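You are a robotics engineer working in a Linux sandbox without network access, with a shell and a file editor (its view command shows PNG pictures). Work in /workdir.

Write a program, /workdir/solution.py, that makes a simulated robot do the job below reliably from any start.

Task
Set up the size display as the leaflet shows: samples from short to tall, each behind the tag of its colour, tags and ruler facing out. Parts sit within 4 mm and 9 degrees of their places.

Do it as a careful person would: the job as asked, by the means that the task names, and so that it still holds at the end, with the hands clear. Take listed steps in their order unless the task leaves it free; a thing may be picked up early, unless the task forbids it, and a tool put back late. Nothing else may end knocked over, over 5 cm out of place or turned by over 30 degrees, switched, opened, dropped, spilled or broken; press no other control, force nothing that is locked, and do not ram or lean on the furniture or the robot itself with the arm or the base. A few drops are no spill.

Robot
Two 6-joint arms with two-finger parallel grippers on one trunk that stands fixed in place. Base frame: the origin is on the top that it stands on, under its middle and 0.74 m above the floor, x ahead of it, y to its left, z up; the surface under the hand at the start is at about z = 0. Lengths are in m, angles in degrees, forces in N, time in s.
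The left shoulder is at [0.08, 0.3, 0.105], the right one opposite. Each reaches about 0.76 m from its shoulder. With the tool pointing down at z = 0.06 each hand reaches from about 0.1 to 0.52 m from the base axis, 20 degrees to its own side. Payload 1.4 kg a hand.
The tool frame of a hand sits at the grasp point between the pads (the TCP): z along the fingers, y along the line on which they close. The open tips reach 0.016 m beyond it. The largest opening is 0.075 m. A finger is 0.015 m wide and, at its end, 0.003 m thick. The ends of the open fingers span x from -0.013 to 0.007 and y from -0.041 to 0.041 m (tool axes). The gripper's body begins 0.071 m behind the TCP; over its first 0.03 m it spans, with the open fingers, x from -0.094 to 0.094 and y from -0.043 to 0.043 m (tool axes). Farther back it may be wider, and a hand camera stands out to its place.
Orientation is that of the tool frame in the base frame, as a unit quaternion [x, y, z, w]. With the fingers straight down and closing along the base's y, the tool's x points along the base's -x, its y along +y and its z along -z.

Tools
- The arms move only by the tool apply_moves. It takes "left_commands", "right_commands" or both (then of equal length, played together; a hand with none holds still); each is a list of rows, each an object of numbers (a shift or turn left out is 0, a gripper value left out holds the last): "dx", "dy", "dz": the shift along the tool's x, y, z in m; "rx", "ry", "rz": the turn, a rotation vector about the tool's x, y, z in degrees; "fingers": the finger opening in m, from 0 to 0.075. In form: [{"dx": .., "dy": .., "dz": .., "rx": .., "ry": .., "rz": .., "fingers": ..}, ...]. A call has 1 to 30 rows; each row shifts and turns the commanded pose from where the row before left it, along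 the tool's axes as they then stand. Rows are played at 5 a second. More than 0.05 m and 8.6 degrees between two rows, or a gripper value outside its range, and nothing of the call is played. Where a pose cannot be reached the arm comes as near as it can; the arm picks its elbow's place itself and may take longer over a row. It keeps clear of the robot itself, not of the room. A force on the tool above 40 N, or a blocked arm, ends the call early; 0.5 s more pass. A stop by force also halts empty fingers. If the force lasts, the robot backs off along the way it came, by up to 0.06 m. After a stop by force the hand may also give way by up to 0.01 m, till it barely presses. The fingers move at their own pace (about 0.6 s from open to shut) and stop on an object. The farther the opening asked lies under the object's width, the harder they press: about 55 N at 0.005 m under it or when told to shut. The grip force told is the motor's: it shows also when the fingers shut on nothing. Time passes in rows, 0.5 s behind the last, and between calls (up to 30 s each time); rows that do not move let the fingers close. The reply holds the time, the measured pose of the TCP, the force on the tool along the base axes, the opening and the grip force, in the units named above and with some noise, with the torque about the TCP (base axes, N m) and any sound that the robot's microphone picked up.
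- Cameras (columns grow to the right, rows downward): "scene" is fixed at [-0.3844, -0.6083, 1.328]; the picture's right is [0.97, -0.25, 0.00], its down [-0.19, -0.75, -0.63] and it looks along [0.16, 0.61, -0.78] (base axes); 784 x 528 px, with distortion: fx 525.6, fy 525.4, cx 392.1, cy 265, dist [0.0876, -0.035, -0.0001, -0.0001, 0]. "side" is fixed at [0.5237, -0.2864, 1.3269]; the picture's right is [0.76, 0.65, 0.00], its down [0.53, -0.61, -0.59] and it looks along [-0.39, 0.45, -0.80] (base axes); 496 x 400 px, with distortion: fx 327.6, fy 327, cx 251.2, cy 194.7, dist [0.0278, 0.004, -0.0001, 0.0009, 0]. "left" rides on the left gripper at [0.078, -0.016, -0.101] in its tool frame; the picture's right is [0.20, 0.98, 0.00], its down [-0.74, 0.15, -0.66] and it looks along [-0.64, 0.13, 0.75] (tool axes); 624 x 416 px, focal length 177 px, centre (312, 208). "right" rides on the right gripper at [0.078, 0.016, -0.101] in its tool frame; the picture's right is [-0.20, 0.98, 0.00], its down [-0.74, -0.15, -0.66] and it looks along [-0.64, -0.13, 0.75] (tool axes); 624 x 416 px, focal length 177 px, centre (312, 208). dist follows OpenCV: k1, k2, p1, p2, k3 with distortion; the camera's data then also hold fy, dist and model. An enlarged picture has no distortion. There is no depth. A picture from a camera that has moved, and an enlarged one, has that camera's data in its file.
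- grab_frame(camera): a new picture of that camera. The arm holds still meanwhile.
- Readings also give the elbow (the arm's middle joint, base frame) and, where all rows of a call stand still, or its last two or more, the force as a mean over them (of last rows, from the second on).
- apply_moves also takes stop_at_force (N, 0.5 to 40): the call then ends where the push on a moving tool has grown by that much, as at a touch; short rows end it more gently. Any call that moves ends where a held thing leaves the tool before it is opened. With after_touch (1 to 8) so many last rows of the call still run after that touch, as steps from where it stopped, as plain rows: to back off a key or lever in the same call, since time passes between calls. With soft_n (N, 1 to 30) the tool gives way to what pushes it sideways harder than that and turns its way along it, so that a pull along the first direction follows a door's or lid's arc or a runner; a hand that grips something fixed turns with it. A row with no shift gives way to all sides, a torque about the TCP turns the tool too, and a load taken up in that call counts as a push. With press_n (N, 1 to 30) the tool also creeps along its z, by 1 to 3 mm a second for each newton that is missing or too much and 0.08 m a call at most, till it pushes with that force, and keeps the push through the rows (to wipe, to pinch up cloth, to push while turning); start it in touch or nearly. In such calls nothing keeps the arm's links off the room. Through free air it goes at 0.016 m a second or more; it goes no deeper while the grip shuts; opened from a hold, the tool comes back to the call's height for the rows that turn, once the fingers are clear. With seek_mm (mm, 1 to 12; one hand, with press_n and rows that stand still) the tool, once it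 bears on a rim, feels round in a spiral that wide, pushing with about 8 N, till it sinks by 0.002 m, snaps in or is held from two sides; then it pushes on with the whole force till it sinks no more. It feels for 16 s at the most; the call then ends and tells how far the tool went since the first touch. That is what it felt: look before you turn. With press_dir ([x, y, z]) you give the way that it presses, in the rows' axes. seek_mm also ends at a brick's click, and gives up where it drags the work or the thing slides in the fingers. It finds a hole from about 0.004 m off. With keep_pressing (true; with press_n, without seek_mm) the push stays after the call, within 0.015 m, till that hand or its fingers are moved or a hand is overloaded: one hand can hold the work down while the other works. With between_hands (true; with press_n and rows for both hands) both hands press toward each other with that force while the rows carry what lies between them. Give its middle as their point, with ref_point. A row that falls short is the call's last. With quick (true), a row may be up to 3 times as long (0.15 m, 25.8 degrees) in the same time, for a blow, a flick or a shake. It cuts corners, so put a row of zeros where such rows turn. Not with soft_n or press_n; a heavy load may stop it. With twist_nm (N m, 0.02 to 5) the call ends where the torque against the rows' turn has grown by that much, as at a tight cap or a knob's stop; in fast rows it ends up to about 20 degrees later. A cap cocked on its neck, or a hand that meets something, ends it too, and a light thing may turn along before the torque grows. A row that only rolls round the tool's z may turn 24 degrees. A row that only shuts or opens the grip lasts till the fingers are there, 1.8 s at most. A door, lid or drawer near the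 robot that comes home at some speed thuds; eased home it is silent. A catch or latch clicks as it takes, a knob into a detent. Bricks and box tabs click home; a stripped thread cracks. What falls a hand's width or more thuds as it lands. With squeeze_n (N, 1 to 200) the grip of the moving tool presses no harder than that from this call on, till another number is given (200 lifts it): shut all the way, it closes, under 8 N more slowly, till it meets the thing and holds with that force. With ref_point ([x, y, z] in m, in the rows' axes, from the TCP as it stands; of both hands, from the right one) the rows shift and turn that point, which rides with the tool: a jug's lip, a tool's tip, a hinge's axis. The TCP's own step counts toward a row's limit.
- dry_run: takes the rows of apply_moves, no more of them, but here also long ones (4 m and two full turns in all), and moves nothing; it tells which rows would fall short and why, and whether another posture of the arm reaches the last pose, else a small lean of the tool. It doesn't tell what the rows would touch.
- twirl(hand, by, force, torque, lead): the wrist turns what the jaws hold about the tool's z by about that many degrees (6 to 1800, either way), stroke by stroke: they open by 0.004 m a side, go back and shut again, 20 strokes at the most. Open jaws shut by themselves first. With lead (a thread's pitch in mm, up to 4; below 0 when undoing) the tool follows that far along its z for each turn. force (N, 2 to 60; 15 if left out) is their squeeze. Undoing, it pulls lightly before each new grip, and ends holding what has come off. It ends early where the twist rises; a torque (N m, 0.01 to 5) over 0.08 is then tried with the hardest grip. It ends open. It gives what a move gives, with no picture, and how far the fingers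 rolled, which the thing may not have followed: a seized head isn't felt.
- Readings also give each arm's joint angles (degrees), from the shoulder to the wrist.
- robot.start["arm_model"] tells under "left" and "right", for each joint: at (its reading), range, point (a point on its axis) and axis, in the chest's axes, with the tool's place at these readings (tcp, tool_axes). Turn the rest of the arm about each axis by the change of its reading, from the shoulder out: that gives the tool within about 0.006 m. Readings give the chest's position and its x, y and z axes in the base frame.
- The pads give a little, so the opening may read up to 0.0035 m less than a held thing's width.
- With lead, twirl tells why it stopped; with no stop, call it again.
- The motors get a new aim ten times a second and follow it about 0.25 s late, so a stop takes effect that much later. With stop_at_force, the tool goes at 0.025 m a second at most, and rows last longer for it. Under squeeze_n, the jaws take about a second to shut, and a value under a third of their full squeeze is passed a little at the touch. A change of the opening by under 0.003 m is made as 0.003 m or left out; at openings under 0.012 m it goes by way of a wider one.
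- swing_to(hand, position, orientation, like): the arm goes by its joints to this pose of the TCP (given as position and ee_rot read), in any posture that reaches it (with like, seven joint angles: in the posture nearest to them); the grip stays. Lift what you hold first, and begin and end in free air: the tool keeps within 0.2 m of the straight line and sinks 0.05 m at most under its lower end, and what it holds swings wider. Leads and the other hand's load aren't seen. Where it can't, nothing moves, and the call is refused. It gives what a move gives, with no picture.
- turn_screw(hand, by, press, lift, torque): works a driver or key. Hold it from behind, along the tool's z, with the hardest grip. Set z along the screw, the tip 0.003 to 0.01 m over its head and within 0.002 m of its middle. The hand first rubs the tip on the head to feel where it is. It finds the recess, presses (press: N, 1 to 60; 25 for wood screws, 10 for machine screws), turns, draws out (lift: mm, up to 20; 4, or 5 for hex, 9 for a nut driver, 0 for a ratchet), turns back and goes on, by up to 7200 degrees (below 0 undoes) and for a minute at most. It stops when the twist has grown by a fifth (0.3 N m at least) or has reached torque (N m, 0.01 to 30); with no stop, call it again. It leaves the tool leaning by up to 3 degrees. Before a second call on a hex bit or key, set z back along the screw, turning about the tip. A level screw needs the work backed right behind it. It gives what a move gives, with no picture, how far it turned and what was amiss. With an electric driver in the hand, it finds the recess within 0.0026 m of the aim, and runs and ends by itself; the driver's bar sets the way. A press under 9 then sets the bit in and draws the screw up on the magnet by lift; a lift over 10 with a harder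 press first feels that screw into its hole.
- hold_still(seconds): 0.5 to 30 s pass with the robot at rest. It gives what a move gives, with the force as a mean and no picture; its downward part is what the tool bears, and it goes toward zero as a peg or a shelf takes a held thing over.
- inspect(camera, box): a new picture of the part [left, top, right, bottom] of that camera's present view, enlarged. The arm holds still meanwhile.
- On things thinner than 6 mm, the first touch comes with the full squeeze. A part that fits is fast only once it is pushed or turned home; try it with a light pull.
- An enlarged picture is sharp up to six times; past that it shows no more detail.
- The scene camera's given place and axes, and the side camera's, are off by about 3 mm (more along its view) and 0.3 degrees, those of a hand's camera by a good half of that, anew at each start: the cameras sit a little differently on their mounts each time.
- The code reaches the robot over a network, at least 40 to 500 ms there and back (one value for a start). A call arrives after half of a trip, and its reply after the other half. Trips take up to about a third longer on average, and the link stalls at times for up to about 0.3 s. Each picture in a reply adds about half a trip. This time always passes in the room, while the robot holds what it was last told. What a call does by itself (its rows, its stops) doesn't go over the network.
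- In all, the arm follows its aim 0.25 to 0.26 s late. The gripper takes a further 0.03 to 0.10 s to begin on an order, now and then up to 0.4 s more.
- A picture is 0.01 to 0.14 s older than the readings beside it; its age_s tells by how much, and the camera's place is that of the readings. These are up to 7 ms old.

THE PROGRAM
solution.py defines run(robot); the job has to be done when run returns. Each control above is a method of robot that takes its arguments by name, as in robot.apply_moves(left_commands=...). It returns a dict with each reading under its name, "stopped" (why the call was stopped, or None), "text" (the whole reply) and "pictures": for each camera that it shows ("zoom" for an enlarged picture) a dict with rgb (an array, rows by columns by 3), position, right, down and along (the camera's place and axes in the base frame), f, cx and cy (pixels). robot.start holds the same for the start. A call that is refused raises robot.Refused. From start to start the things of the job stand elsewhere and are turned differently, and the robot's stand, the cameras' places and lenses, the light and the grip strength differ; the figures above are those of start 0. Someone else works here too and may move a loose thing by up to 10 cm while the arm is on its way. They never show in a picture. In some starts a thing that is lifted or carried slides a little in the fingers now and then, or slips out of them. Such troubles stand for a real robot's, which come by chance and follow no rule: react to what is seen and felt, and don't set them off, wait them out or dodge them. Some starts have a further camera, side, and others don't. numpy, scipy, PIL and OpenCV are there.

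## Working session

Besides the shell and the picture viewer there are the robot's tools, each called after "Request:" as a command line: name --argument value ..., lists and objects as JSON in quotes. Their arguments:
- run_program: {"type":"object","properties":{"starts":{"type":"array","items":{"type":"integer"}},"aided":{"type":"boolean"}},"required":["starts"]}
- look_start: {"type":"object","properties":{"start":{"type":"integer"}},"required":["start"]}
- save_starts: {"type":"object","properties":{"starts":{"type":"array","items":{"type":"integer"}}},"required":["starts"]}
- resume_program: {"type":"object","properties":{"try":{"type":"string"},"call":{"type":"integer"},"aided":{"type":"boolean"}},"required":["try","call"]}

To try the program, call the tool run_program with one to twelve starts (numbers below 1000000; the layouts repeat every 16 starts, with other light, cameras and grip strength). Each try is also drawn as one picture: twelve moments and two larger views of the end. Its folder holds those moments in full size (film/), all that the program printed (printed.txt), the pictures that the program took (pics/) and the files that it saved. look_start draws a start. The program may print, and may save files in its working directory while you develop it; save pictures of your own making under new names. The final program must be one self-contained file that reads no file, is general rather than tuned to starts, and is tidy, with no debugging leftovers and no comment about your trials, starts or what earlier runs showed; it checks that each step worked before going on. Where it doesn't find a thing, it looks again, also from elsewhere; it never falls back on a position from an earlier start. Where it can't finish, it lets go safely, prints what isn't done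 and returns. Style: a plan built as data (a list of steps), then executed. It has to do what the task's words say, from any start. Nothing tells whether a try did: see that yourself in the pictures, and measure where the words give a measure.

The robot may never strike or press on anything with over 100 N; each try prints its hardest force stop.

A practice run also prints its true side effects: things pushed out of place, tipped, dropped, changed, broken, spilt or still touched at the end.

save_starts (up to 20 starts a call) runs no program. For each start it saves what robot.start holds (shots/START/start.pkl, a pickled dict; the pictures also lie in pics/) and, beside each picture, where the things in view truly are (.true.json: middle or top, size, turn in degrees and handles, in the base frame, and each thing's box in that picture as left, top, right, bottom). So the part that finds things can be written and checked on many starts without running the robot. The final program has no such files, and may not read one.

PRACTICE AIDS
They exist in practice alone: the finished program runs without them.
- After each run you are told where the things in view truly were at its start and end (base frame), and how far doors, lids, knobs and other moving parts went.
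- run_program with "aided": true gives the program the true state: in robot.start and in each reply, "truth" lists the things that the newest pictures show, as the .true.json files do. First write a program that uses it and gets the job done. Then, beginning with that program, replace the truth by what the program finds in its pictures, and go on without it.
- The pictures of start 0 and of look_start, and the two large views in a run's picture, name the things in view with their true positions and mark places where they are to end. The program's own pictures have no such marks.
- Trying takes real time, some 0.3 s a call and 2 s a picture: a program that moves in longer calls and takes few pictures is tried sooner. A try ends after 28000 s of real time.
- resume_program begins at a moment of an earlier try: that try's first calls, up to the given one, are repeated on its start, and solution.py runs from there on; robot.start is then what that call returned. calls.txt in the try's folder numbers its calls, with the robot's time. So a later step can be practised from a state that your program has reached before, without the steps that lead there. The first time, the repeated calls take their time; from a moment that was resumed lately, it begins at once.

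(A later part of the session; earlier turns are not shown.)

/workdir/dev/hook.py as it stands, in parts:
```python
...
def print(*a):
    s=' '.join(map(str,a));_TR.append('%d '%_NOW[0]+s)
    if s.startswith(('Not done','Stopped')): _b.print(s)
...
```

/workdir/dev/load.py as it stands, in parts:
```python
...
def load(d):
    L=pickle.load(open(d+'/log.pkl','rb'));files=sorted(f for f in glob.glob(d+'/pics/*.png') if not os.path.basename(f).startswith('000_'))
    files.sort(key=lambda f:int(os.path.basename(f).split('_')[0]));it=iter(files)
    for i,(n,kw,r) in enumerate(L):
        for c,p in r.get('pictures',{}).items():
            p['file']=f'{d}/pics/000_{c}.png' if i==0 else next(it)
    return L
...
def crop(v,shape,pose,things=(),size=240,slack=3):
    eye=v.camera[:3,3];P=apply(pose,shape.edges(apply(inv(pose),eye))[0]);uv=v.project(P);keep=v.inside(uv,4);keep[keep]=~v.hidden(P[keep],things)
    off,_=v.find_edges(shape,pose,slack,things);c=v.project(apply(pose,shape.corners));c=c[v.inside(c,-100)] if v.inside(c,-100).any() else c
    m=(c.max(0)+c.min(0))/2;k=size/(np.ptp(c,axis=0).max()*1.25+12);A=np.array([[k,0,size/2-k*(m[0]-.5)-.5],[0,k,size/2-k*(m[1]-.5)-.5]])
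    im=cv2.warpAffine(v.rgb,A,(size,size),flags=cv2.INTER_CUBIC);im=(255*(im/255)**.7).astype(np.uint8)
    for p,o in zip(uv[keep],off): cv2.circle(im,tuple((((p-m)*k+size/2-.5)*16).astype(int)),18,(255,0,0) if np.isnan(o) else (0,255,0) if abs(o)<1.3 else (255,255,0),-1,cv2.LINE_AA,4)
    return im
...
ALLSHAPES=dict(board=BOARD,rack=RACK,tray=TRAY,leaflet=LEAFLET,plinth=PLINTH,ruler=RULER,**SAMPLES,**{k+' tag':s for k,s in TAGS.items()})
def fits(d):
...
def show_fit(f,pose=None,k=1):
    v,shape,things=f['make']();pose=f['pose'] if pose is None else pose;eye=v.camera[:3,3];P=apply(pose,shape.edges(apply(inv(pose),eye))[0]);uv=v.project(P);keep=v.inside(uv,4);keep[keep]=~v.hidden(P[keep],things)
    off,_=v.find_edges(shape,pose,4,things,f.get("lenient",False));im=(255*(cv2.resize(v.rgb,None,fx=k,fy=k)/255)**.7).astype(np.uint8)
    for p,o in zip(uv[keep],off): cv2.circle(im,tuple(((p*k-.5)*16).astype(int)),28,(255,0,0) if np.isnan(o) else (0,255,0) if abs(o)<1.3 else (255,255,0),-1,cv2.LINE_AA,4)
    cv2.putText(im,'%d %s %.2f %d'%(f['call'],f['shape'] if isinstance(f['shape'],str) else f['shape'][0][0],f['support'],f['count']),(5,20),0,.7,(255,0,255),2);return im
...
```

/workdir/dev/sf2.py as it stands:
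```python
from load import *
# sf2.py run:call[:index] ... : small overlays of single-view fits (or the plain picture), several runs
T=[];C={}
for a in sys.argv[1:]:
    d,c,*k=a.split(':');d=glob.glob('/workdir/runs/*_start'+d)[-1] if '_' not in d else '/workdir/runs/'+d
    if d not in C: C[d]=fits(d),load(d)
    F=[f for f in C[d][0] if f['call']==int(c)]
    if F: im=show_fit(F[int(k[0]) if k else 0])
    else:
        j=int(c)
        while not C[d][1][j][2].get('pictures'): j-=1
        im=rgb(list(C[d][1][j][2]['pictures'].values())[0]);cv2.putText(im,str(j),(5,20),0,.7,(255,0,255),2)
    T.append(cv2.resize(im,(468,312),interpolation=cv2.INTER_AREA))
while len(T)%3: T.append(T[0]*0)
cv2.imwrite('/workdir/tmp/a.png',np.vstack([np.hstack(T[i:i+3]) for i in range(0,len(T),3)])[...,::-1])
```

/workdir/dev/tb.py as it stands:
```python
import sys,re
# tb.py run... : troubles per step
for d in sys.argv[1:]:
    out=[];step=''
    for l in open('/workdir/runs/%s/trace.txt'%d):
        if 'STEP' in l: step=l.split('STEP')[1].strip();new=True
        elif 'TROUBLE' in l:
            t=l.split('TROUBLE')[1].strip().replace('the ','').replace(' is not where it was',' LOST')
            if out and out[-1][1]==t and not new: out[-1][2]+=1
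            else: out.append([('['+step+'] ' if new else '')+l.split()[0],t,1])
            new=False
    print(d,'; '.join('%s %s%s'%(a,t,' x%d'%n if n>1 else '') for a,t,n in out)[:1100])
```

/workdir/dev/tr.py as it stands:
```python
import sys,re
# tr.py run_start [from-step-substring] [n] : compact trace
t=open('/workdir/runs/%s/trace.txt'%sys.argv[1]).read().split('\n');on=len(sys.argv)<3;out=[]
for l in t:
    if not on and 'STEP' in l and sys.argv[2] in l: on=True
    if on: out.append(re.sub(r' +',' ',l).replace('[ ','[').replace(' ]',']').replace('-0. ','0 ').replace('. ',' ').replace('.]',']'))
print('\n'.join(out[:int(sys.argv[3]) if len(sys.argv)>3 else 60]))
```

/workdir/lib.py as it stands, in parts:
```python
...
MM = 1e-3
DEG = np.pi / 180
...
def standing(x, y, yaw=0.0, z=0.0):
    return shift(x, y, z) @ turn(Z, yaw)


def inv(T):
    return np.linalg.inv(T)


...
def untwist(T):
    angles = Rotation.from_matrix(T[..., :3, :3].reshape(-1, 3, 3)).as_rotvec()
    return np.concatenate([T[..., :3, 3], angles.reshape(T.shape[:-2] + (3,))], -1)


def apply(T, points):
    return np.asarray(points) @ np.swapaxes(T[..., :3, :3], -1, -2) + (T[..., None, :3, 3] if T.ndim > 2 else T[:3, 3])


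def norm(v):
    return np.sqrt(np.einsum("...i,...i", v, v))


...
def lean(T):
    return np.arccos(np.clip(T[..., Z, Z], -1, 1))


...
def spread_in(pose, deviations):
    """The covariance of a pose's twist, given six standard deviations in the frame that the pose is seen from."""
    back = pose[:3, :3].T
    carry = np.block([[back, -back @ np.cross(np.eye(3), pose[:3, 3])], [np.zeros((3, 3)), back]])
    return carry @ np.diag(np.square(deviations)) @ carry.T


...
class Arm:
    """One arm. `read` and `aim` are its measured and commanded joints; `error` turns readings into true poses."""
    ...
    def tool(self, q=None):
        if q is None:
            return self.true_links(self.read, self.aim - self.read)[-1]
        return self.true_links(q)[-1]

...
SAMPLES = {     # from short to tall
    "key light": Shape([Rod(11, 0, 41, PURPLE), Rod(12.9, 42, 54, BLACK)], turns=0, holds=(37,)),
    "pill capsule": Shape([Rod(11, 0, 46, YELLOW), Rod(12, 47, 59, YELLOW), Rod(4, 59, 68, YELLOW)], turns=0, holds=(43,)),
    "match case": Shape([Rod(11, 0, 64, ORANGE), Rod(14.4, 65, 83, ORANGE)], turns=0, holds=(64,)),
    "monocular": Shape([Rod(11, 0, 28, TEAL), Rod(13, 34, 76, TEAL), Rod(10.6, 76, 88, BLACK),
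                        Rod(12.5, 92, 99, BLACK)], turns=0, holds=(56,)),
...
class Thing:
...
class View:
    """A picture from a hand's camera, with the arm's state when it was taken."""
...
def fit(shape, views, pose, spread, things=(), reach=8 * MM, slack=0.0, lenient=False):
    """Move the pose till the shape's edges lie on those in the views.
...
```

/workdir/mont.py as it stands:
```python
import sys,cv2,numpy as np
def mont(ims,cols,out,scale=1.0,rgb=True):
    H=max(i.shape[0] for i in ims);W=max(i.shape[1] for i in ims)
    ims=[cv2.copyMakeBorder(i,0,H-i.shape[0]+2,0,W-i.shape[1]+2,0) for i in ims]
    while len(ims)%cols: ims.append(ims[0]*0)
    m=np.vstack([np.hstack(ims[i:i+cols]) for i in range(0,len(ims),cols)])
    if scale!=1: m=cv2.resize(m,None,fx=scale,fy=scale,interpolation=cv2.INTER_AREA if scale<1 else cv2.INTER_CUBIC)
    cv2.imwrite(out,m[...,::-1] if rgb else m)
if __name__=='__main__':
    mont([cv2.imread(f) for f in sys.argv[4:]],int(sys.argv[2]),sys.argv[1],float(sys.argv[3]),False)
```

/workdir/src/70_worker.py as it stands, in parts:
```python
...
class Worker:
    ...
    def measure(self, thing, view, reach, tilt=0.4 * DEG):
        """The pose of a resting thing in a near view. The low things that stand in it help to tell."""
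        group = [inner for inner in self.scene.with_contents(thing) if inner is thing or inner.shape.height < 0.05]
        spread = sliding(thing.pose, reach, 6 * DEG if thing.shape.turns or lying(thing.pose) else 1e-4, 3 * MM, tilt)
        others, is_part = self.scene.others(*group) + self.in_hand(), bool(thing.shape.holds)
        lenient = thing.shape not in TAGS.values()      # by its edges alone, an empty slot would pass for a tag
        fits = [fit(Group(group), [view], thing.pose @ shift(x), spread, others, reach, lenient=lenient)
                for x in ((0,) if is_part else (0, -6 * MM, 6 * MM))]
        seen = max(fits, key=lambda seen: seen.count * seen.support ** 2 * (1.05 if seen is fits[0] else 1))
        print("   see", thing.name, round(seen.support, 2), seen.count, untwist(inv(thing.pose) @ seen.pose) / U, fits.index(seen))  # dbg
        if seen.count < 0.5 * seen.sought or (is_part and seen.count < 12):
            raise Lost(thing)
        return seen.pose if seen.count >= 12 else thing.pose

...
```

```bash
cd /workdir; sed -i 's|, fits.index(seen))  # dbg|, [f is seen for f in fits].index(True))  # dbg|' src/70_worker.py; python3 dev/tb.py 020_start{99,102,100,106}; python3 dev/tr.py 020_start102 "pill" 50 | cut -c1-140
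```

```text
020_start99 [plinth 1] 237 plinth LOST; [plinth 5] 430 left hand did not get to its place; [key light] 482 left hand did not get to its place x2; [pill capsule] 577 left hand did not get to its place x2; [match case] 652 left hand did not get to its place x10; [monocular] 938 left hand did not get to its place x10; [penlight] 1207 left hand did not get to its place x10; [match case] 1454 left hand did not get to its place x4
020_start102 [pill capsule] 444 left arm cannot reach; 465 pill capsule did not go in; 497 pill capsule LOST
020_start100 [plinth 2] 304 plinth did not go in
020_start106 [pill capsule] 477 pill capsule missed its seat
433 STEP pill capsule
433 take pill capsule [488.2 -32.7 -0] left 0.95 24 24 True
438 see pill capsule 0.86 65 [1.7 -2.8 0.8 -0.1 0.1 0] 0
443 land [0.4 0.6 -0.4 0 0.2 -0]
444 width 22.4 24.0
444 TROUBLE the left arm cannot reach
446 entry 0.07 [-7.8 7.8 0] [-12.7 -12.7 0] in tool [-0.9 0.3 0.4]
450 see display board 0.94 222 [0.6 -0.2 -0.6 -0.1 0 0.4] 0
451 held 0.64 29 [-1.8 0.2 1.3 -0.1 -1.2 0.1]
451 held 0.64 29 [-0.8 0.3 0.7 -0.1 -2.8 0.1]
451 held 0.76 35 [5.1 0.5 1.8 -0.1 -11 0]
451 held 0.67 31 [-3.8 0.4 3.4 -0.1 0.6 0.1]
451 held 0.76 35 [5.3 0.4 1.9 -0.1 -11.3 -0]
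451 held 0.52 30 [-1.3 -0.7 -3.2 0.1 36.7 0]
451 see display board 0.88 191 [0.5 -0.1 0.3 -0.1 -0.1 -0.2] 0
453 held 0.76 34 [-0.3 -0.1 0.5 -0.1 -0.1 0.1]
453 held 0.78 35 [-1.4 0 1.4 -0.1 1.1 0.1]
453 held 0.71 32 [2.7 0.1 0.4 0.1 -4 -0]
453 held 0.71 32 [-2.4 0.1 2.2 -0.2 2.2 0.2]
453 held 0.49 20 [4.9 0.3 0.4 -0.2 -16.9 -0]
453 held 0.67 31 [-4.3 0.2 3.7 -0.2 4.4 0.1]
453 see display board 0.88 175 [0 -0.2 -0.5 -0.1 0 0.1] 0
456 over [3.1 -2.7 0.6] [-12.6 -12.6 -0] [-0.2 -0.6 -0.6 0.4 0.7 -0.3]
457 dip [4.1 -3.4 -3.8] [-12.3 -13.3 -0.1] [-0.1 0.6 -0.6 -0.4 0.3 -0.2]
458 wall [0.2 -1.9 -3.5] [-11.9 -12.6 -0.5] [-0.1 0.6 -0.3 0.6 -1 -0.2]
459 push [0.6 -1.5 -3.7] [-11.6 -12.6 -0.8] [-0.3 0.6 -0.2 0.8 -1.8 0.2]
461 up [-4 2.2 -5.3] [0.1 0.4 -0.4] [0.2 1.6 0 1.3 -2.1 -0.4]
463 home [-3 0.6 -5.9] [-0.3 0.2 -0.7] [0.5 2.5 3.3 -2 0.5 -0.1]
464 wigg [4.7 -9.1 -7.6] [-2.3 -0.9 -0.4] [0 3.4 2.5 0.9 -1.1 0.6]
465 wigg [12.9 -19.5 -13.7] [-3.7 -1.8 0.9] [-0.6 3.3 2.2 3.7 -2.7 0.5]
465 TROUBLE the pill capsule did not go in
467 entry 0.07 [-7.8 7.8 0] [-12.7 -12.7 0] in tool [-0.9 0.3 0.4]
470 see display board 0.94 232 [-0.1 0.2 0.1 0.1 -0.1 0] 0
471 held 0.58 26 [0.4 0.2 2.1 -0.3 -0.3 0.2]
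471 held 0.63 32 [3 0.3 -2.6 -0.1 12.6 0]
471 held 0.63 26 [2.9 0.5 0.3 -0.2 -8.5 0.1]
471 held 0.63 33 [0.9 0.2 -1 0.1 15.4 -0.2]
471 held 0.47 19 [2.8 -0.1 0.6 0 -19.3 0]
471 held 0.65 33 [-5 0.5 2.9 -0.1 25.7 0.1]
471 see display board 0.8 175 [0.6 0 0.3 0 0 -0.2] 0
473 held 0.56 25 [-0.3 0.1 0.3 -0.2 -0.4 0.1]
473 held 0.6 30 [1.6 0.2 -4.2 0 13.9 0]
473 held 0.68 28 [-0.1 0.5 1.5 -0.1 -11.1 -0]
473 held 0.62 32 [-1.6 0.1 -1.9 -0.1 18.1 0.1]
473 held 0.46 18 [2 0.3 -0.4 -0.2 -19.3 -0]
473 held 0.67 34 [-6.1 0.1 1.2 -0.1 25.5 0.1]
473 see display board 0.82 166 [-0.3 -0.1 0.4 -0.1 0.1 0] 0
476 over [2.5 -3.1 2.2] [-12.6 -12.7 -0] [0 0.6 -0.5 0.5 0.3 0.3]
477 dip [2.1 -3.2 -4.2] [-11.9 -13.1 -0.2] [0 0.6 -0.4 -0.5 0.3 0.3]
478 wall [-0.4 -1 -5.5] [-11.2 -12.3 -0.4] [-0.1 0.5 -0.2 0.4 -0.4 0.2]
```

```bash
cd /workdir; python3 dev/tr.py 020_start102 "pill" 80 | tail -30 | cut -c1-140; cd dev; python3 sf2.py 102:451:0 102:451:2 102:453:0 102:471:0 102:473:0 102:485:1 102:489 102:497:1 102:510
```

```text
479 push [-6 4.2 -8.7] [-10.1 -11.2 -1.1] [-0.1 0.5 -0.3 0.5 0.1 0.3]
481 up [-8.3 7.3 -13.9] [1.3 1.4 -0.7] [0.3 1.4 -0.3 1.1 -0.7 -0.5]
483 home [0.2 2.7 -18.9] [0.7 -0.2 -0.2] [0.2 1.7 1.5 -0.7 0.5 -0.4]
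488 see display board 0.78 132 [-0.4 -0.2 -0.5 0 0 0] 0
488 see pill capsule 0.44 23 [-0.5 -0.5 -0.7 -0.5 1.5 -0] 0
491 see display board 0.81 160 [-0.7 0.8 0 0.3 0 -0.1] 0
491 see pill capsule 0.4 21 [0.2 0.7 0.2 0.1 -1 0] 0
494 see display board 0.83 160 [1.4 -1.5 0.2 -0.2 -0.2 0.1] 0
494 see pill capsule 0.3 16 [0.2 -0.2 -0.6 -0.1 -0.3 0] 0
497 see display board 0.68 85 [-1.9 1 -0.4 0.2 0.2 0] 0
497 see pill capsule 0.2 11 [0.7 0.9 0.4 0 -0.8 0] 0
497 TROUBLE the pill capsule is not where it was
507 again pill capsule [0.01, 0.0, 0.59, 0.25, 0.13, 0.2] [-6.8 -32.5 -18.4 85.1 35.2 34.6]
507 STEP match case
507 take match case [233.4 163 -0.1] left 0.79 16 29 True
512 see match case 0.85 58 [3.5 -0.5 -1.8 0 -0.1 0] 0
517 land [1 -0.1 1.9 -0.2 0.1 0]
518 width 27.7 28.799999999999997
521 held 0.89 39 [0.2 -0.1 -0.6 -0.2 0.1 0.1]
521 entry 0.06 [0 -11 0] [18 0 0] in tool [0.2 1 -0.1]
524 see display board 0.89 417 [0.6 0.6 0.1 0.1 0 0] 0
525 held 0.82 36 [-0.1 0.1 0 -0.1 0.3 0]
525 see display board 0.7 254 [0.1 -0.1 0.2 0 0 -0.1] 0
528 held 0.8 35 [-0.1 0 0 0 0.1 -0]
528 held 0.84 36 [-1.1 0 0.8 -0.1 0.8 0]
528 held 0.86 37 [-0.9 0 0.6 -0.1 0.6 0]
528 held 0.39 18 [-2.1 -0.2 1.9 0 9.9 -0]
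528 held 0.51 21 [3.9 0.2 -0.3 -0.1 -14.7 -0]
528 held 0.43 20 [-2.8 -0.4 -0.1 0.1 24.2 -0.1]
528 see display board 0.67 231 [0.1 0.8 0.9 0 0 0] 0
```

View /workdir/tmp/a.png

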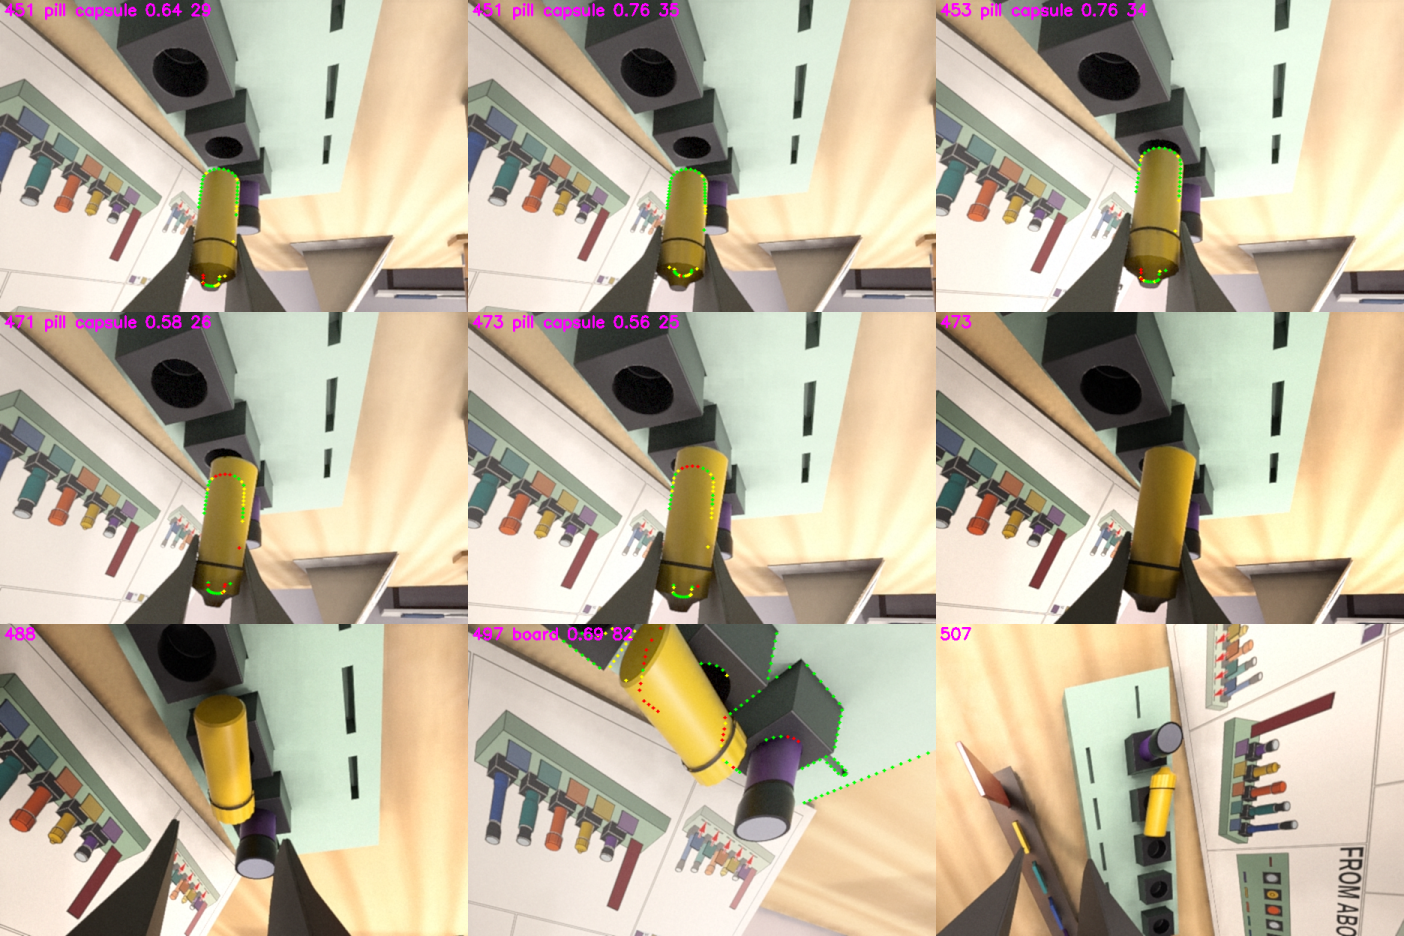

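```bash
cd /workdir/dev; export OMP_NUM_THREADS=1; cat > t_inh.py <<'E'
from load import *
# t_inh.py run name a b : truth of a part against the estimate, both in the board's frame
d='/workdir/runs/'+sys.argv[1];L=load(d);F=pickle.load(open(d+'/fits.pkl','rb'));name=sys.argv[2];a,b=map(int,sys.argv[3:5])
for i in range(a,b):
    T=L[i][2].get('truth',[]);t=[t for t in T if t['name']==name];B=[t for t in T if t['name']=='display board']
    fs=[f for f in F if f['call']==i]
    if t and B and fs:
        B=standing(*B[0]['centre'][:2],B[0]['yaw']*DEG);t=t[0];o='%d true %s'%(i,(apply(inv(B),t['centre'])/MM).round(1))+str({k:v for k,v in t.items() if k not in('name','centre','box','boxes')})[:150]
        bf=[f for f in fs if not isinstance(f['shape'],str) and f['shape'][0][0]=='board'];hf=[f for f in fs if f['shape']==name]
        print(o)
        if bf and hf:
            for h in hf[:3]: print('      est',(apply(inv(bf[0]['pose'])@h['pose'],[0,0,ALLSHAPES[name].height/2])/MM).round(1),round(h['support'],2),round(lean(h['pose'])/DEG))
E
python3 t_inh.py 020_start102 "pill capsule" 438 475; cd ..; cat > dev/t_wig.py <<'E'
import sys,re,glob
for d in sorted(sum([glob.glob('/workdir/runs/%s*'%a) for a in sys.argv[1:]],[])):
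    step='';row=[];n=0
    for l in open(d+'/trace.txt'):
        if 'STEP' in l: step=l.split('STEP')[1].strip()
        m=re.match(r'\d+\s+(up|home|wigg)\s+\[(.*?)\]',l)
        if m:
            if m[1]=='up': row=[];n+=1
            row.append('%s(%.0f,%.0f,%.1f)'%(m[1][0],*[float(x) for x in m[2].split()]))
        elif len(row)>2: print(d[-8:],step[:10],' '.join(row),'FAIL' if 'TROUBLE' in l else '');row=[]
    print(d[-12:],n,'insertions')
E
python3 dev/t_wig.py 019 020
```

```text
438 true [313.8  96.3  34. ]{'size': [0.024, 0.024, 0.068], 'yaw': 30.0, 'tilt': 0, 'foot_top_z': [0.0, 0.068]}
450 true [-21.1  17.9 102. ]{'size': [0.024, 0.024, 0.068], 'yaw': 141.0, 'tilt': 19, 'foot_top_z': [0.065, 0.139]}
451 true [-20.9  16.9 102. ]{'size': [0.024, 0.024, 0.068], 'yaw': 141.0, 'tilt': 19, 'foot_top_z': [0.065, 0.139]}
      est [-26.9  19.9  99.1] 0.64 19
      est [-26.4  19.5  99.3] 0.64 21
      est [-25.5  18.6  96.4] 0.76 29
453 true [-18.5  14.3  90. ]{'size': [0.024, 0.024, 0.068], 'yaw': 141.0, 'tilt': 17, 'foot_top_z': [0.053, 0.127]}
      est [-24.5  17.2  86.3] 0.76 18
      est [-25.5  17.6  86. ] 0.78 17
      est [-23.6  16.5  85.4] 0.71 22
470 true [-12.7  10.1 102. ]{'size': [0.024, 0.024, 0.068], 'yaw': 139.0, 'tilt': 14, 'foot_top_z': [0.066, 0.139]}
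471 true [-12.7  10.1 102. ]{'size': [0.024, 0.024, 0.068], 'yaw': 139.0, 'tilt': 14, 'foot_top_z': [0.066, 0.139]}
      est [-27.8  17.   95.4] 0.58 18
      est [-19.6  12.3  95. ] 0.63 7
      est [-27.4  16.5  97.3] 0.63 26
473 true [-9.6  9.6 94. ]{'size': [0.024, 0.024, 0.068], 'yaw': 139.0, 'tilt': 14, 'foot_top_z': [0.058, 0.131]}
      est [-25.3  16.5  87.4] 0.56 18
      est [-16.8  11.7  86.8] 0.6 6
      est [-29.   18.4  89.3] 0.68 28
start104 ruler u(-5,-0,-11.4) h(-4,-0,-18.0) w(-4,-0,-18.7) 
start104 pill capsu u(8,-0,-2.3) h(7,-0,-4.0) w(6,-0,-4.2) w(6,-0,-4.4) FAIL
019_start104 17 insertions
_start98 plinth 3 u(1,0,-2.7) h(0,-0,-3.2) w(0,-1,-3.7) w(-0,-1,-4.0) FAIL
/019_start98 17 insertions
start100 plinth 2 u(1,-1,-2.4) h(0,0,-2.5) w(0,0,-2.4) w(-0,-0,-2.8) FAIL
020_start100 16 insertions
start102 pill capsu u(-4,2,-5.3) h(-3,1,-5.9) w(5,-9,-7.6) w(13,-20,-13.7) FAIL
020_start102 17 insertions
020_start103 6 insertions
start106 pill capsu u(-4,-2,-13.8) h(-1,0,-15.8) w(-0,0,-16.1) 
020_start106 7 insertions
020_start107 4 insertions
020_start108 3 insertions
/020_start99 7 insertions
```

```bash
cd /workdir/dev; export OMP_NUM_THREADS=1; cat > t_pill.py <<'E'
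from load import *
d='/workdir/runs/020_start102';F=fits(d);T=[]
for c,true in ((451,(-20.9,16.9,102)),(453,(-18.5,14.3,90))):
    fs=[f for f in F if f['call']==c];h=fs[0];b=fs[-1];v,sh,th=h['make']()
    P=h['pose'].copy();P[:3,3]+=apply(b['pose'],np.array(true)*MM)-apply(P,[0,0,.034])
    print('tool shift',(inv(v.tool)@P-inv(v.tool)@h['pose'])[:3,3]/MM,'camera',(inv(v.camera)@P-inv(v.camera)@h['pose'])[:3,3]/MM, 'axis in tool',apply(inv(v.tool)@P,[[0,0,0],[0,0,.053]])/MM,v.f)
    for p in (h['pose'],P):
        s=fit(sh,[v],p,spread_in(inv(v.tool)@p,[1*MM,1*MM,1*MM,.6*DEG,3*DEG,.8*DEG]),th,3*MM,lenient=True);print(round(s.support,2),s.count,untwist(inv(p)@s.pose)/U)
        T.append(show_fit(h,s.pose,3)[520:1220,700:1100])
cv2.imwrite('/workdir/tmp/a.png',np.hstack(T)[...,::-1])
E
python3 t_pill.py
```

```text
tool shift [ 3.227 -0.164 -6.598] camera [ 0.51   1.933 -7.07 ] axis in tool [[17.828  0.149 47.228]
 [-2.079  0.031 -1.891]] 341.0
0.62 28 [ 0.594 -0.856 -0.095 -0.754 -0.544 -0.021]
0.89 39 [ 0.704 -0.777  0.307 -0.407 -0.896 -0.141]
tool shift [ 2.794 -0.155 -7.061] camera [ 0.432  2.559 -7.138] axis in tool [[17.038  0.205 47.229]
 [-2.82  -0.026 -1.91 ]] 391.7
0.73 33 [ 0.054 -0.017 -0.06   0.094 -0.065 -0.03 ]
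0.82 36 [ 0.331 -0.19  -0.145 -0.053 -0.599 -0.123]
```

View /workdir/tmp/a.png

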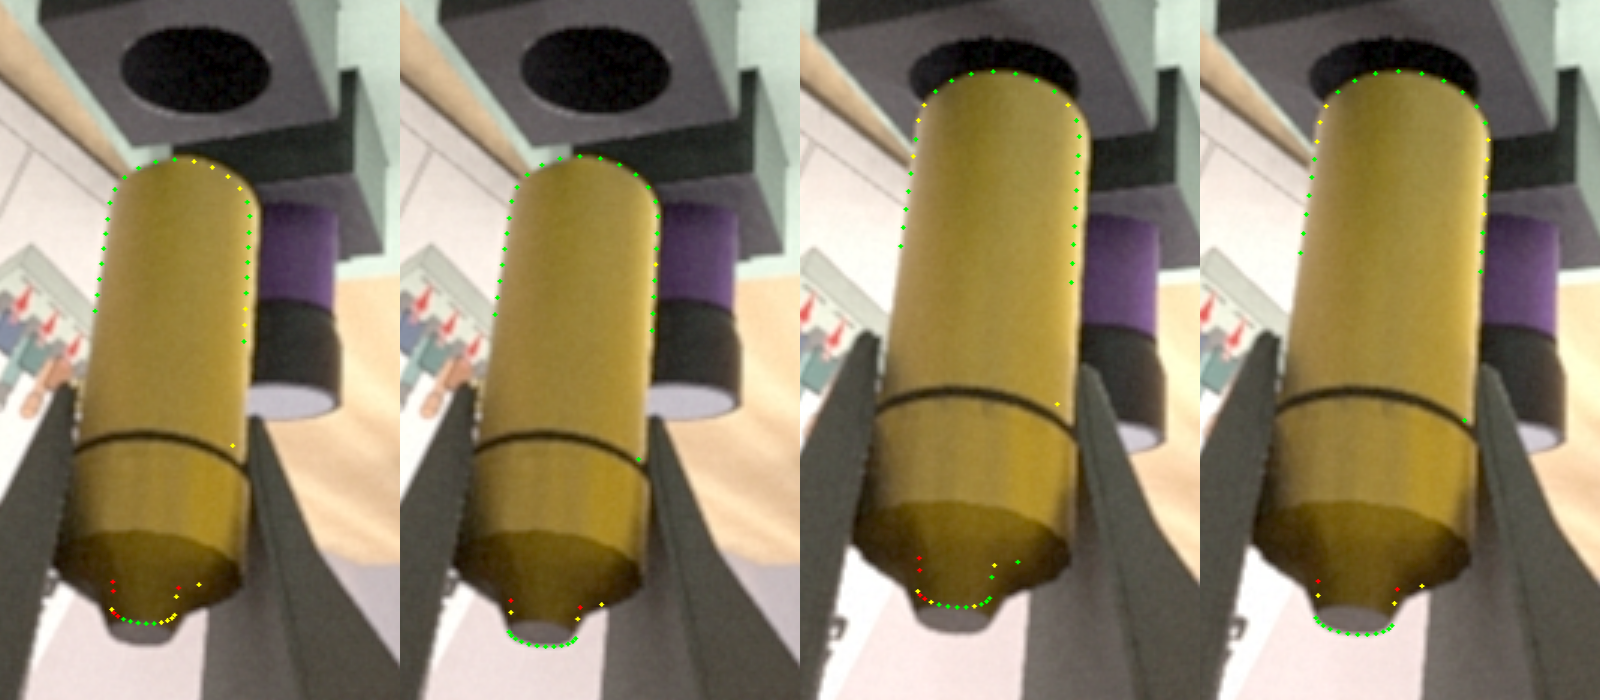

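```bash
cd /workdir/dev; export OMP_NUM_THREADS=1; cat > mk_held.py <<'E'
from load import *
out=[]
for d in sorted(glob.glob('/workdir/runs/01[89]_*')+glob.glob('/workdir/runs/02[0-9]_*')):
    if not os.path.exists(d+'/fits.pkl'): continue
    L=load(d);F=fits(d);calls=sorted({f['call'] for f in F});prev=None
    for i in calls:
        fs=[f for f in F if f['call']==i];hf=[f for f in fs if f['who']=='measure_grip'];bf=[f for f in fs if not isinstance(f['shape'],str) and f['shape'][0][0]=='board']
        if hf and not bf: prev=hf[0];continue
        if not(hf and bf): continue
        h=hf[0];b=max(bf,key=lambda f:f['count']*f['support']**2);name=h['shape'];k=i
        while not L[k][2].get('truth'): k-=1
        T=L[k][2]['truth'];B=[t for t in T if t['name']=='display board']
        if not B: continue
        B=standing(*B[0]['centre'][:2],B[0]['yaw']*DEG);v,sh,th=h['make']();est=apply(inv(b['pose'])@h['pose'],[0,0,sh.height/2])
        c=[(apply(inv(B),t['centre']),t) for t in T if t['name']==('size tag' if 'tag' in name else 'short ruler' if name=='ruler' else name)]
        c=[x for x in c if norm(x[0]-est)<.03 and x[0][2]>sh.height/2+.028]
        if not c or b['support']<.7: continue
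        c=min(c,key=lambda x:norm(x[0]-est))
        planned=None
        if prev is not None and prev['shape']==name: pv=prev['make']()[0];planned=inv(pv.tool)@prev['start']
        out.append(dict(run=d[-8:].strip('_'),call=i,name=name,hand=h['hand'],q=h['q'],pull=h['pull'],width=h['width'],error=h['error'],gains=h['gains'],pic=dict(rgb=v.rgb,f=v.f,cx=v.centre[0],cy=v.centre[1]),
            things=h['things'],start=h['start'],planned=planned,true=apply(b['pose'],c[0]),tilt=c[1].get('tilt',0),board=b['pose']))
pickle.dump(out,open('/workdir/tmp/held.pkl','wb'));print(len(out))
E
python3 mk_held.py; cat > t_heldb.py <<'E'
from load import *
import time,collections
D=pickle.load(open('/workdir/tmp/held.pkl','rb'))
L0=load('/workdir/runs/020_start107')
class R: start=L0[0][2]
def mk(e):
    a=Arm(R,e['hand']);a.error=e['error'];a.gains=e['gains'];a.read=e['q'];a.aim=e['q']+e['pull'];a.width=e['width']
    return View(a,e['pic']),ALLSHAPES[e['name']],[Thing(n,ALLSHAPES[n],P) for n,P in e['things']]
if __name__=='__main__':
  G=collections.defaultdict(list)
  for e in D:
    v,sh,th=mk(e);mid=[0,0,sh.height/2]
    tr=apply(inv(v.tool),e['true']);a=apply(inv(v.tool)@e['start'],mid)-tr;p=apply(e['planned'],mid)-tr if e['planned'] is not None else a*np.nan
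    G['tag' if 'tag' in e['name'] else e['name']].append(np.r_[a,p]/MM)
    if norm(a)>.0035: print(e['run'],e['call'],e['name'],(a/MM).round(1),(p/MM).round(1))
  for k,g in G.items(): g=np.array(g);print(k,len(g),'est mean',np.mean(g[:,:3],0).round(1),'sd',g[:,:3].std(0).round(1),'planned mean',np.nanmean(g[:,3:],0).round(1),'sd',np.nanstd(g[:,3:],0).round(1))
E
python3 t_heldb.py | cut -c1-150 | tail -50
```

```text
392
start86 279 plinth [ 15.9  -0.4 -20.9] [ 17.3  -0.9 -11. ]
start86 281 plinth [ 16.6   0.6 -20.6] [ 18.2  -0.9 -10.9]
start86 296 plinth [ 17.5   0.5 -19.3] [19.  -1.2 -9.5]
start86 298 plinth [ 15.2   0.1 -19.9] [19.7 -1.6 -9.6]
start86 417 match case [-1.1 -0.5  4.6] [-1.6  0.5  4.6]
start88 288 key light [-2.6  1.7  2.2] [-1.7  2.   2.4]
start88 346 match case [-3.3  0.1  2.5] [-3.1  0.3  3. ]
start88 348 match case [-2.4 -0.2  2.7] [-2.4  0.4  3. ]
start88 457 ruler [ 4.9 -2.5  1.4] [ 5.2 -1.4 -0.2]
start88 459 ruler [ 4.9 -2.   1.3] [ 5.2 -0.8 -0.3]
start91 380 pill capsule [-1.  -1.1  3.7] [-0.4 -1.9  1.4]
start91 395 pill capsule [-2.8  0.5  5.6] [-1.5  0.   2.1]
start91 397 pill capsule [-2.  -0.4  5. ] [-1.  -0.4  1.9]
start91 412 pill capsule [-1.6 -1.   4.6] [-0.7 -1.2  1.6]
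start91 414 pill capsule [-1.7 -1.2  5.4] [-0.3 -1.1  1.7]
start91 429 pill capsule [-2.2 -1.   6.1] [-0.6 -0.8  2.2]
start91 431 pill capsule [-2.2 -0.   6.1] [-0.5  0.1  2. ]
start91 446 pill capsule [-2.4  0.1  5.9] [-0.7  0.1  1.7]
start91 448 pill capsule [-2.7  0.3  5.2] [-1.2  0.   1.7]
start91 463 pill capsule [-2.2  0.1  5.1] [-0.7 -0.1  1.4]
start91 465 pill capsule [-2.3  0.1  5.4] [-0.9 -0.1  2.1]
start91 480 pill capsule [-7.4  0.3  8.8] [-6.   0.1  5.3]
start91 482 pill capsule [-3.7  0.2 10.3] [-5.1  0.2  6. ]
start91 531 match case [-1.5  0.5  3.2] [-1.9  1.   3.5]
start104 551 ruler [ 3.7 -2.2 -0.6] [ 4.1 -1.6 -1. ]
start104 554 ruler [ 5.3 -1.5 -2. ] [ 5.3 -0.4 -2.4]
start102 413 key light [-2.7  1.7  5. ] [-2.6  1.   5.9]
start102 451 pill capsule [-0.9 -0.   5.2] [nan nan nan]
start102 453 pill capsule [-2.5  0.2  6.6] [nan nan nan]
start102 471 pill capsule [-8.9  0.6 13.4] [nan nan nan]
start102 473 pill capsule [-8.7  1.  15.6] [nan nan nan]
start102 565 monocular [-2.3  0.6  4.1] [-3.  -0.1  5.6]
start99 640 match case [-2.7  0.8  2.8] [-2.5  0.6  3.8]
start99 1443 match case [-1.   1.5  3.1] [-0.8  2.2  4.6]
plinth 139 est mean [-0.3  0.1  0.5] sd [2.9 0.6 3.6] planned mean [ 0.  -0.1  1.2] sd [3.3 1.  2.1]
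key light 24 est mean [-1.6 -0.1  1.4] sd [0.7 1.  1. ] planned mean [-1.5 -0.2  2.3] sd [0.6 0.9 1.2]
pill capsule 46 est mean [-1.5 -0.1  2.6] sd [2.1 0.8 4. ] planned mean [-1.1 -0.4  1.3] sd [1.2 1.  1.4]
match case 51 est mean [-1.   0.3  1.4] sd [0.7 0.8 1.1] planned mean [-1.4  0.4  2.3] sd [1.  0.9 1.1]
monocular 42 est mean [-0.3 -0.5  0.7] sd [1.  1.1 0.8] planned mean [-0.3 -0.7  1.4] sd [1.  0.9 1.4]
penlight 36 est mean [-1.6  0.2  0.8] sd [1.  0.8 0.7] planned mean [-1.6 -0.2  1.2] sd [1.1 0.9 0.6]
ruler 19 est mean [ 0.9 -0.6  0.4] sd [2.1 1.3 1.1] planned mean [ 1.  -0.5  0.1] sd [2.1 1.2 1.1]
tag 35 est mean [-0.5 -0.1  0.2] sd [0.8 0.7 1. ] planned mean [-0.2 -0.1  0.3] sd [0.9 0.9 1.1]
```

```bash
cd /workdir/dev; export OMP_NUM_THREADS=1; cat > t_heldv.py <<'E'
from t_heldb import *
T=[]
for name in SAMPLES:
    E=[e for e in D if e['name']==name and e['planned'] is not None];runs=list(dict.fromkeys(e['run'] for e in E));row=[]
    for r in [runs[k] for k in map(int,sys.argv[1:])]:
        e=[e for e in E if e['run']==r][1];v,sh,th=mk(e);P=v.tool@e['planned'];P[:3,3]+=e['true']-apply(P,[0,0,sh.height/2])
        im=crop(v,sh,P,th,480);row.append(im[:,100:380].copy());cv2.putText(row[-1],r[5:],(5,20),0,.7,(255,0,255),2)
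    T.append(np.vstack(row))
cv2.imwrite('/workdir/tmp/a.png',np.hstack(T)[...,::-1])
E
python3 t_heldv.py 0 4
```

```text
(no output)
```

View /workdir/tmp/a.png

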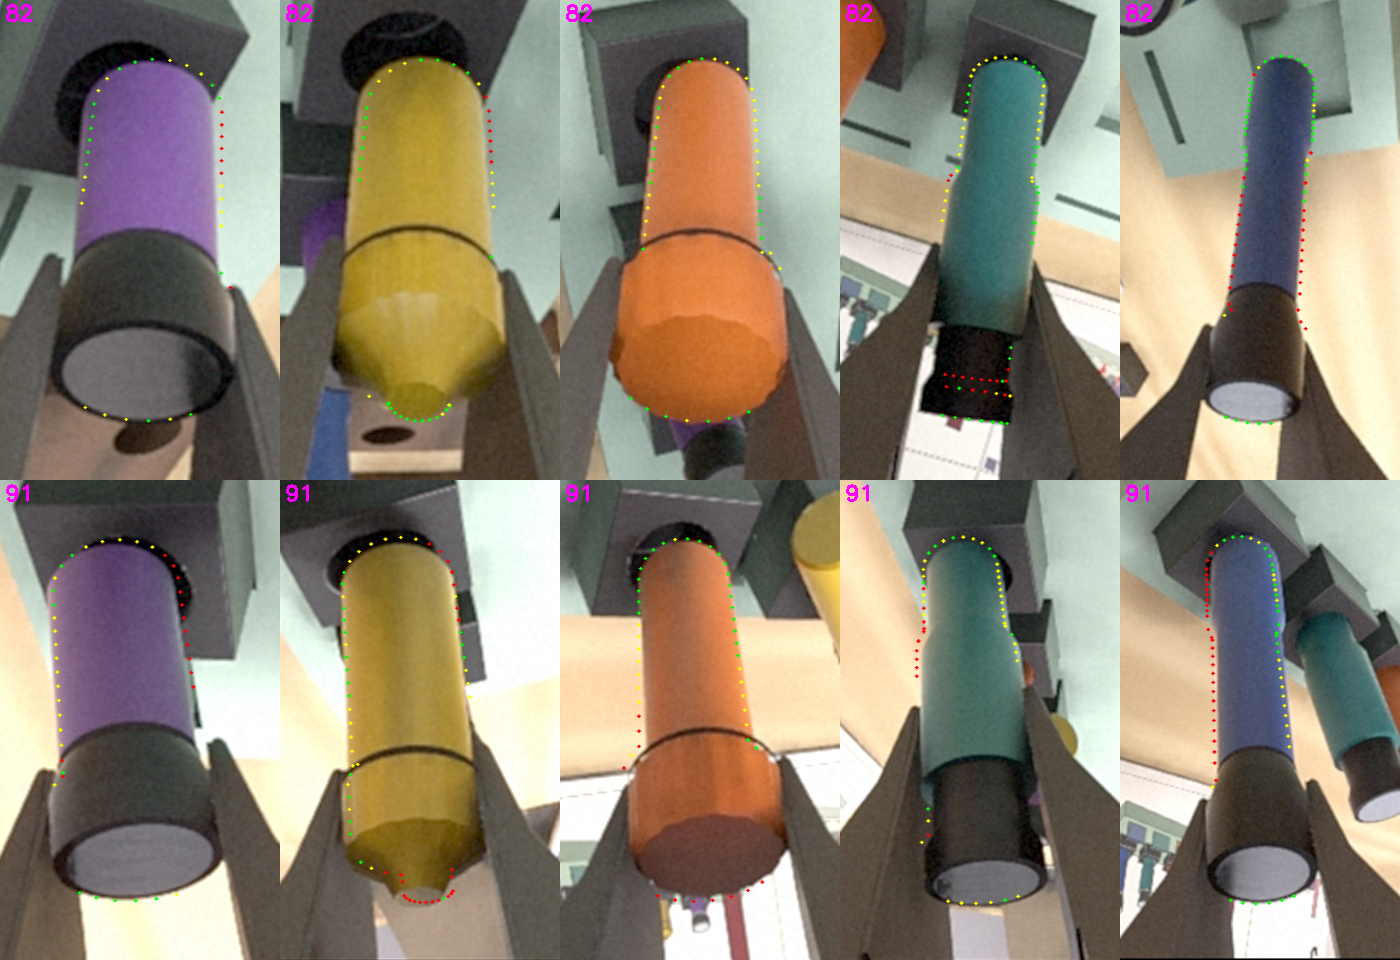

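```bash
cd /workdir; ls; wc -l src/*.py; ls dev; ls runs 2>/dev/null | tail -20; cat build.py
```

```text
build.py
dev
exp
lib.py
mont.py
pics
runs
shots
solution.py
src
start0
tmp
   40 src/00_head.py
   70 src/10_geometry.py
  227 src/20_arm.py
  209 src/30_shapes.py
  189 src/40_vision.py
  124 src/45_search.py
   85 src/50_calibration.py
  186 src/55_scene.py
  321 src/60_planner.py
  404 src/70_worker.py
   60 src/80_plan.py
 1915 total
dry.py
dry2.py
ed.py
exp1.py
exp2.py
exp3.py
hook.py
load.py
mk_held.py
mon.sh
selfcol.py
sf.py
sf2.py
survey.py
t_88.py
t_88b.py
t_all.py
t_b.py
t_cal.py
t_cb.py
t_cb2.py
t_cb3.py
t_cb4.py
t_ch.py
t_col.py
t_conf.py
t_dist.py
t_fake.py
t_g.py
t_held.py
t_heldb.py
t_heldv.py
t_hi.py
t_img.py
t_inh.py
t_k.py
t_lag.py
t_lead.py
t_lead2.py
t_lead3.py
t_leaf.py
t_leaf2.py
t_moved.py
t_ms.py
t_ms2.py
t_ms3.py
t_one.py
t_ortho.py
t_own.py
t_own2.py
t_pill.py
t_plan.py
t_print.py
t_prof.py
t_rack.py
t_rack2.py
t_re.py
t_scene.py
t_see.py
t_short.py
t_still.py
t_stop.py
t_thin.py
t_tr.py
t_tv.py
t_van.py
t_watch.py
t_why.py
t_why2.py
t_why3.py
t_why4.py
t_wig.py
tb.py
tr.py
016_start1
017_start64
017_start65
017_start70
017_start73
018_start82
018_start83
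018_start85
018_start86
018_start88
018_start91
019_start104
019_start98
020_start100
020_start102
020_start103
020_start106
020_start107
020_start108
020_start99
#!/usr/bin/env python3
"""build.py [dev-file ...]: lib.py = src/*; solution.py = src/* (+ dev files appended)"""
import glob,sys
src='\n\n'.join(open(f).read() for f in sorted(glob.glob('/workdir/src/*.py')))
open('/workdir/lib.py','w').write(src)
open('/workdir/solution.py','w').write(src+''.join('\n\n'+open(f).read() for f in sys.argv[1:]))
print(src.count('\n'),'lines')
```

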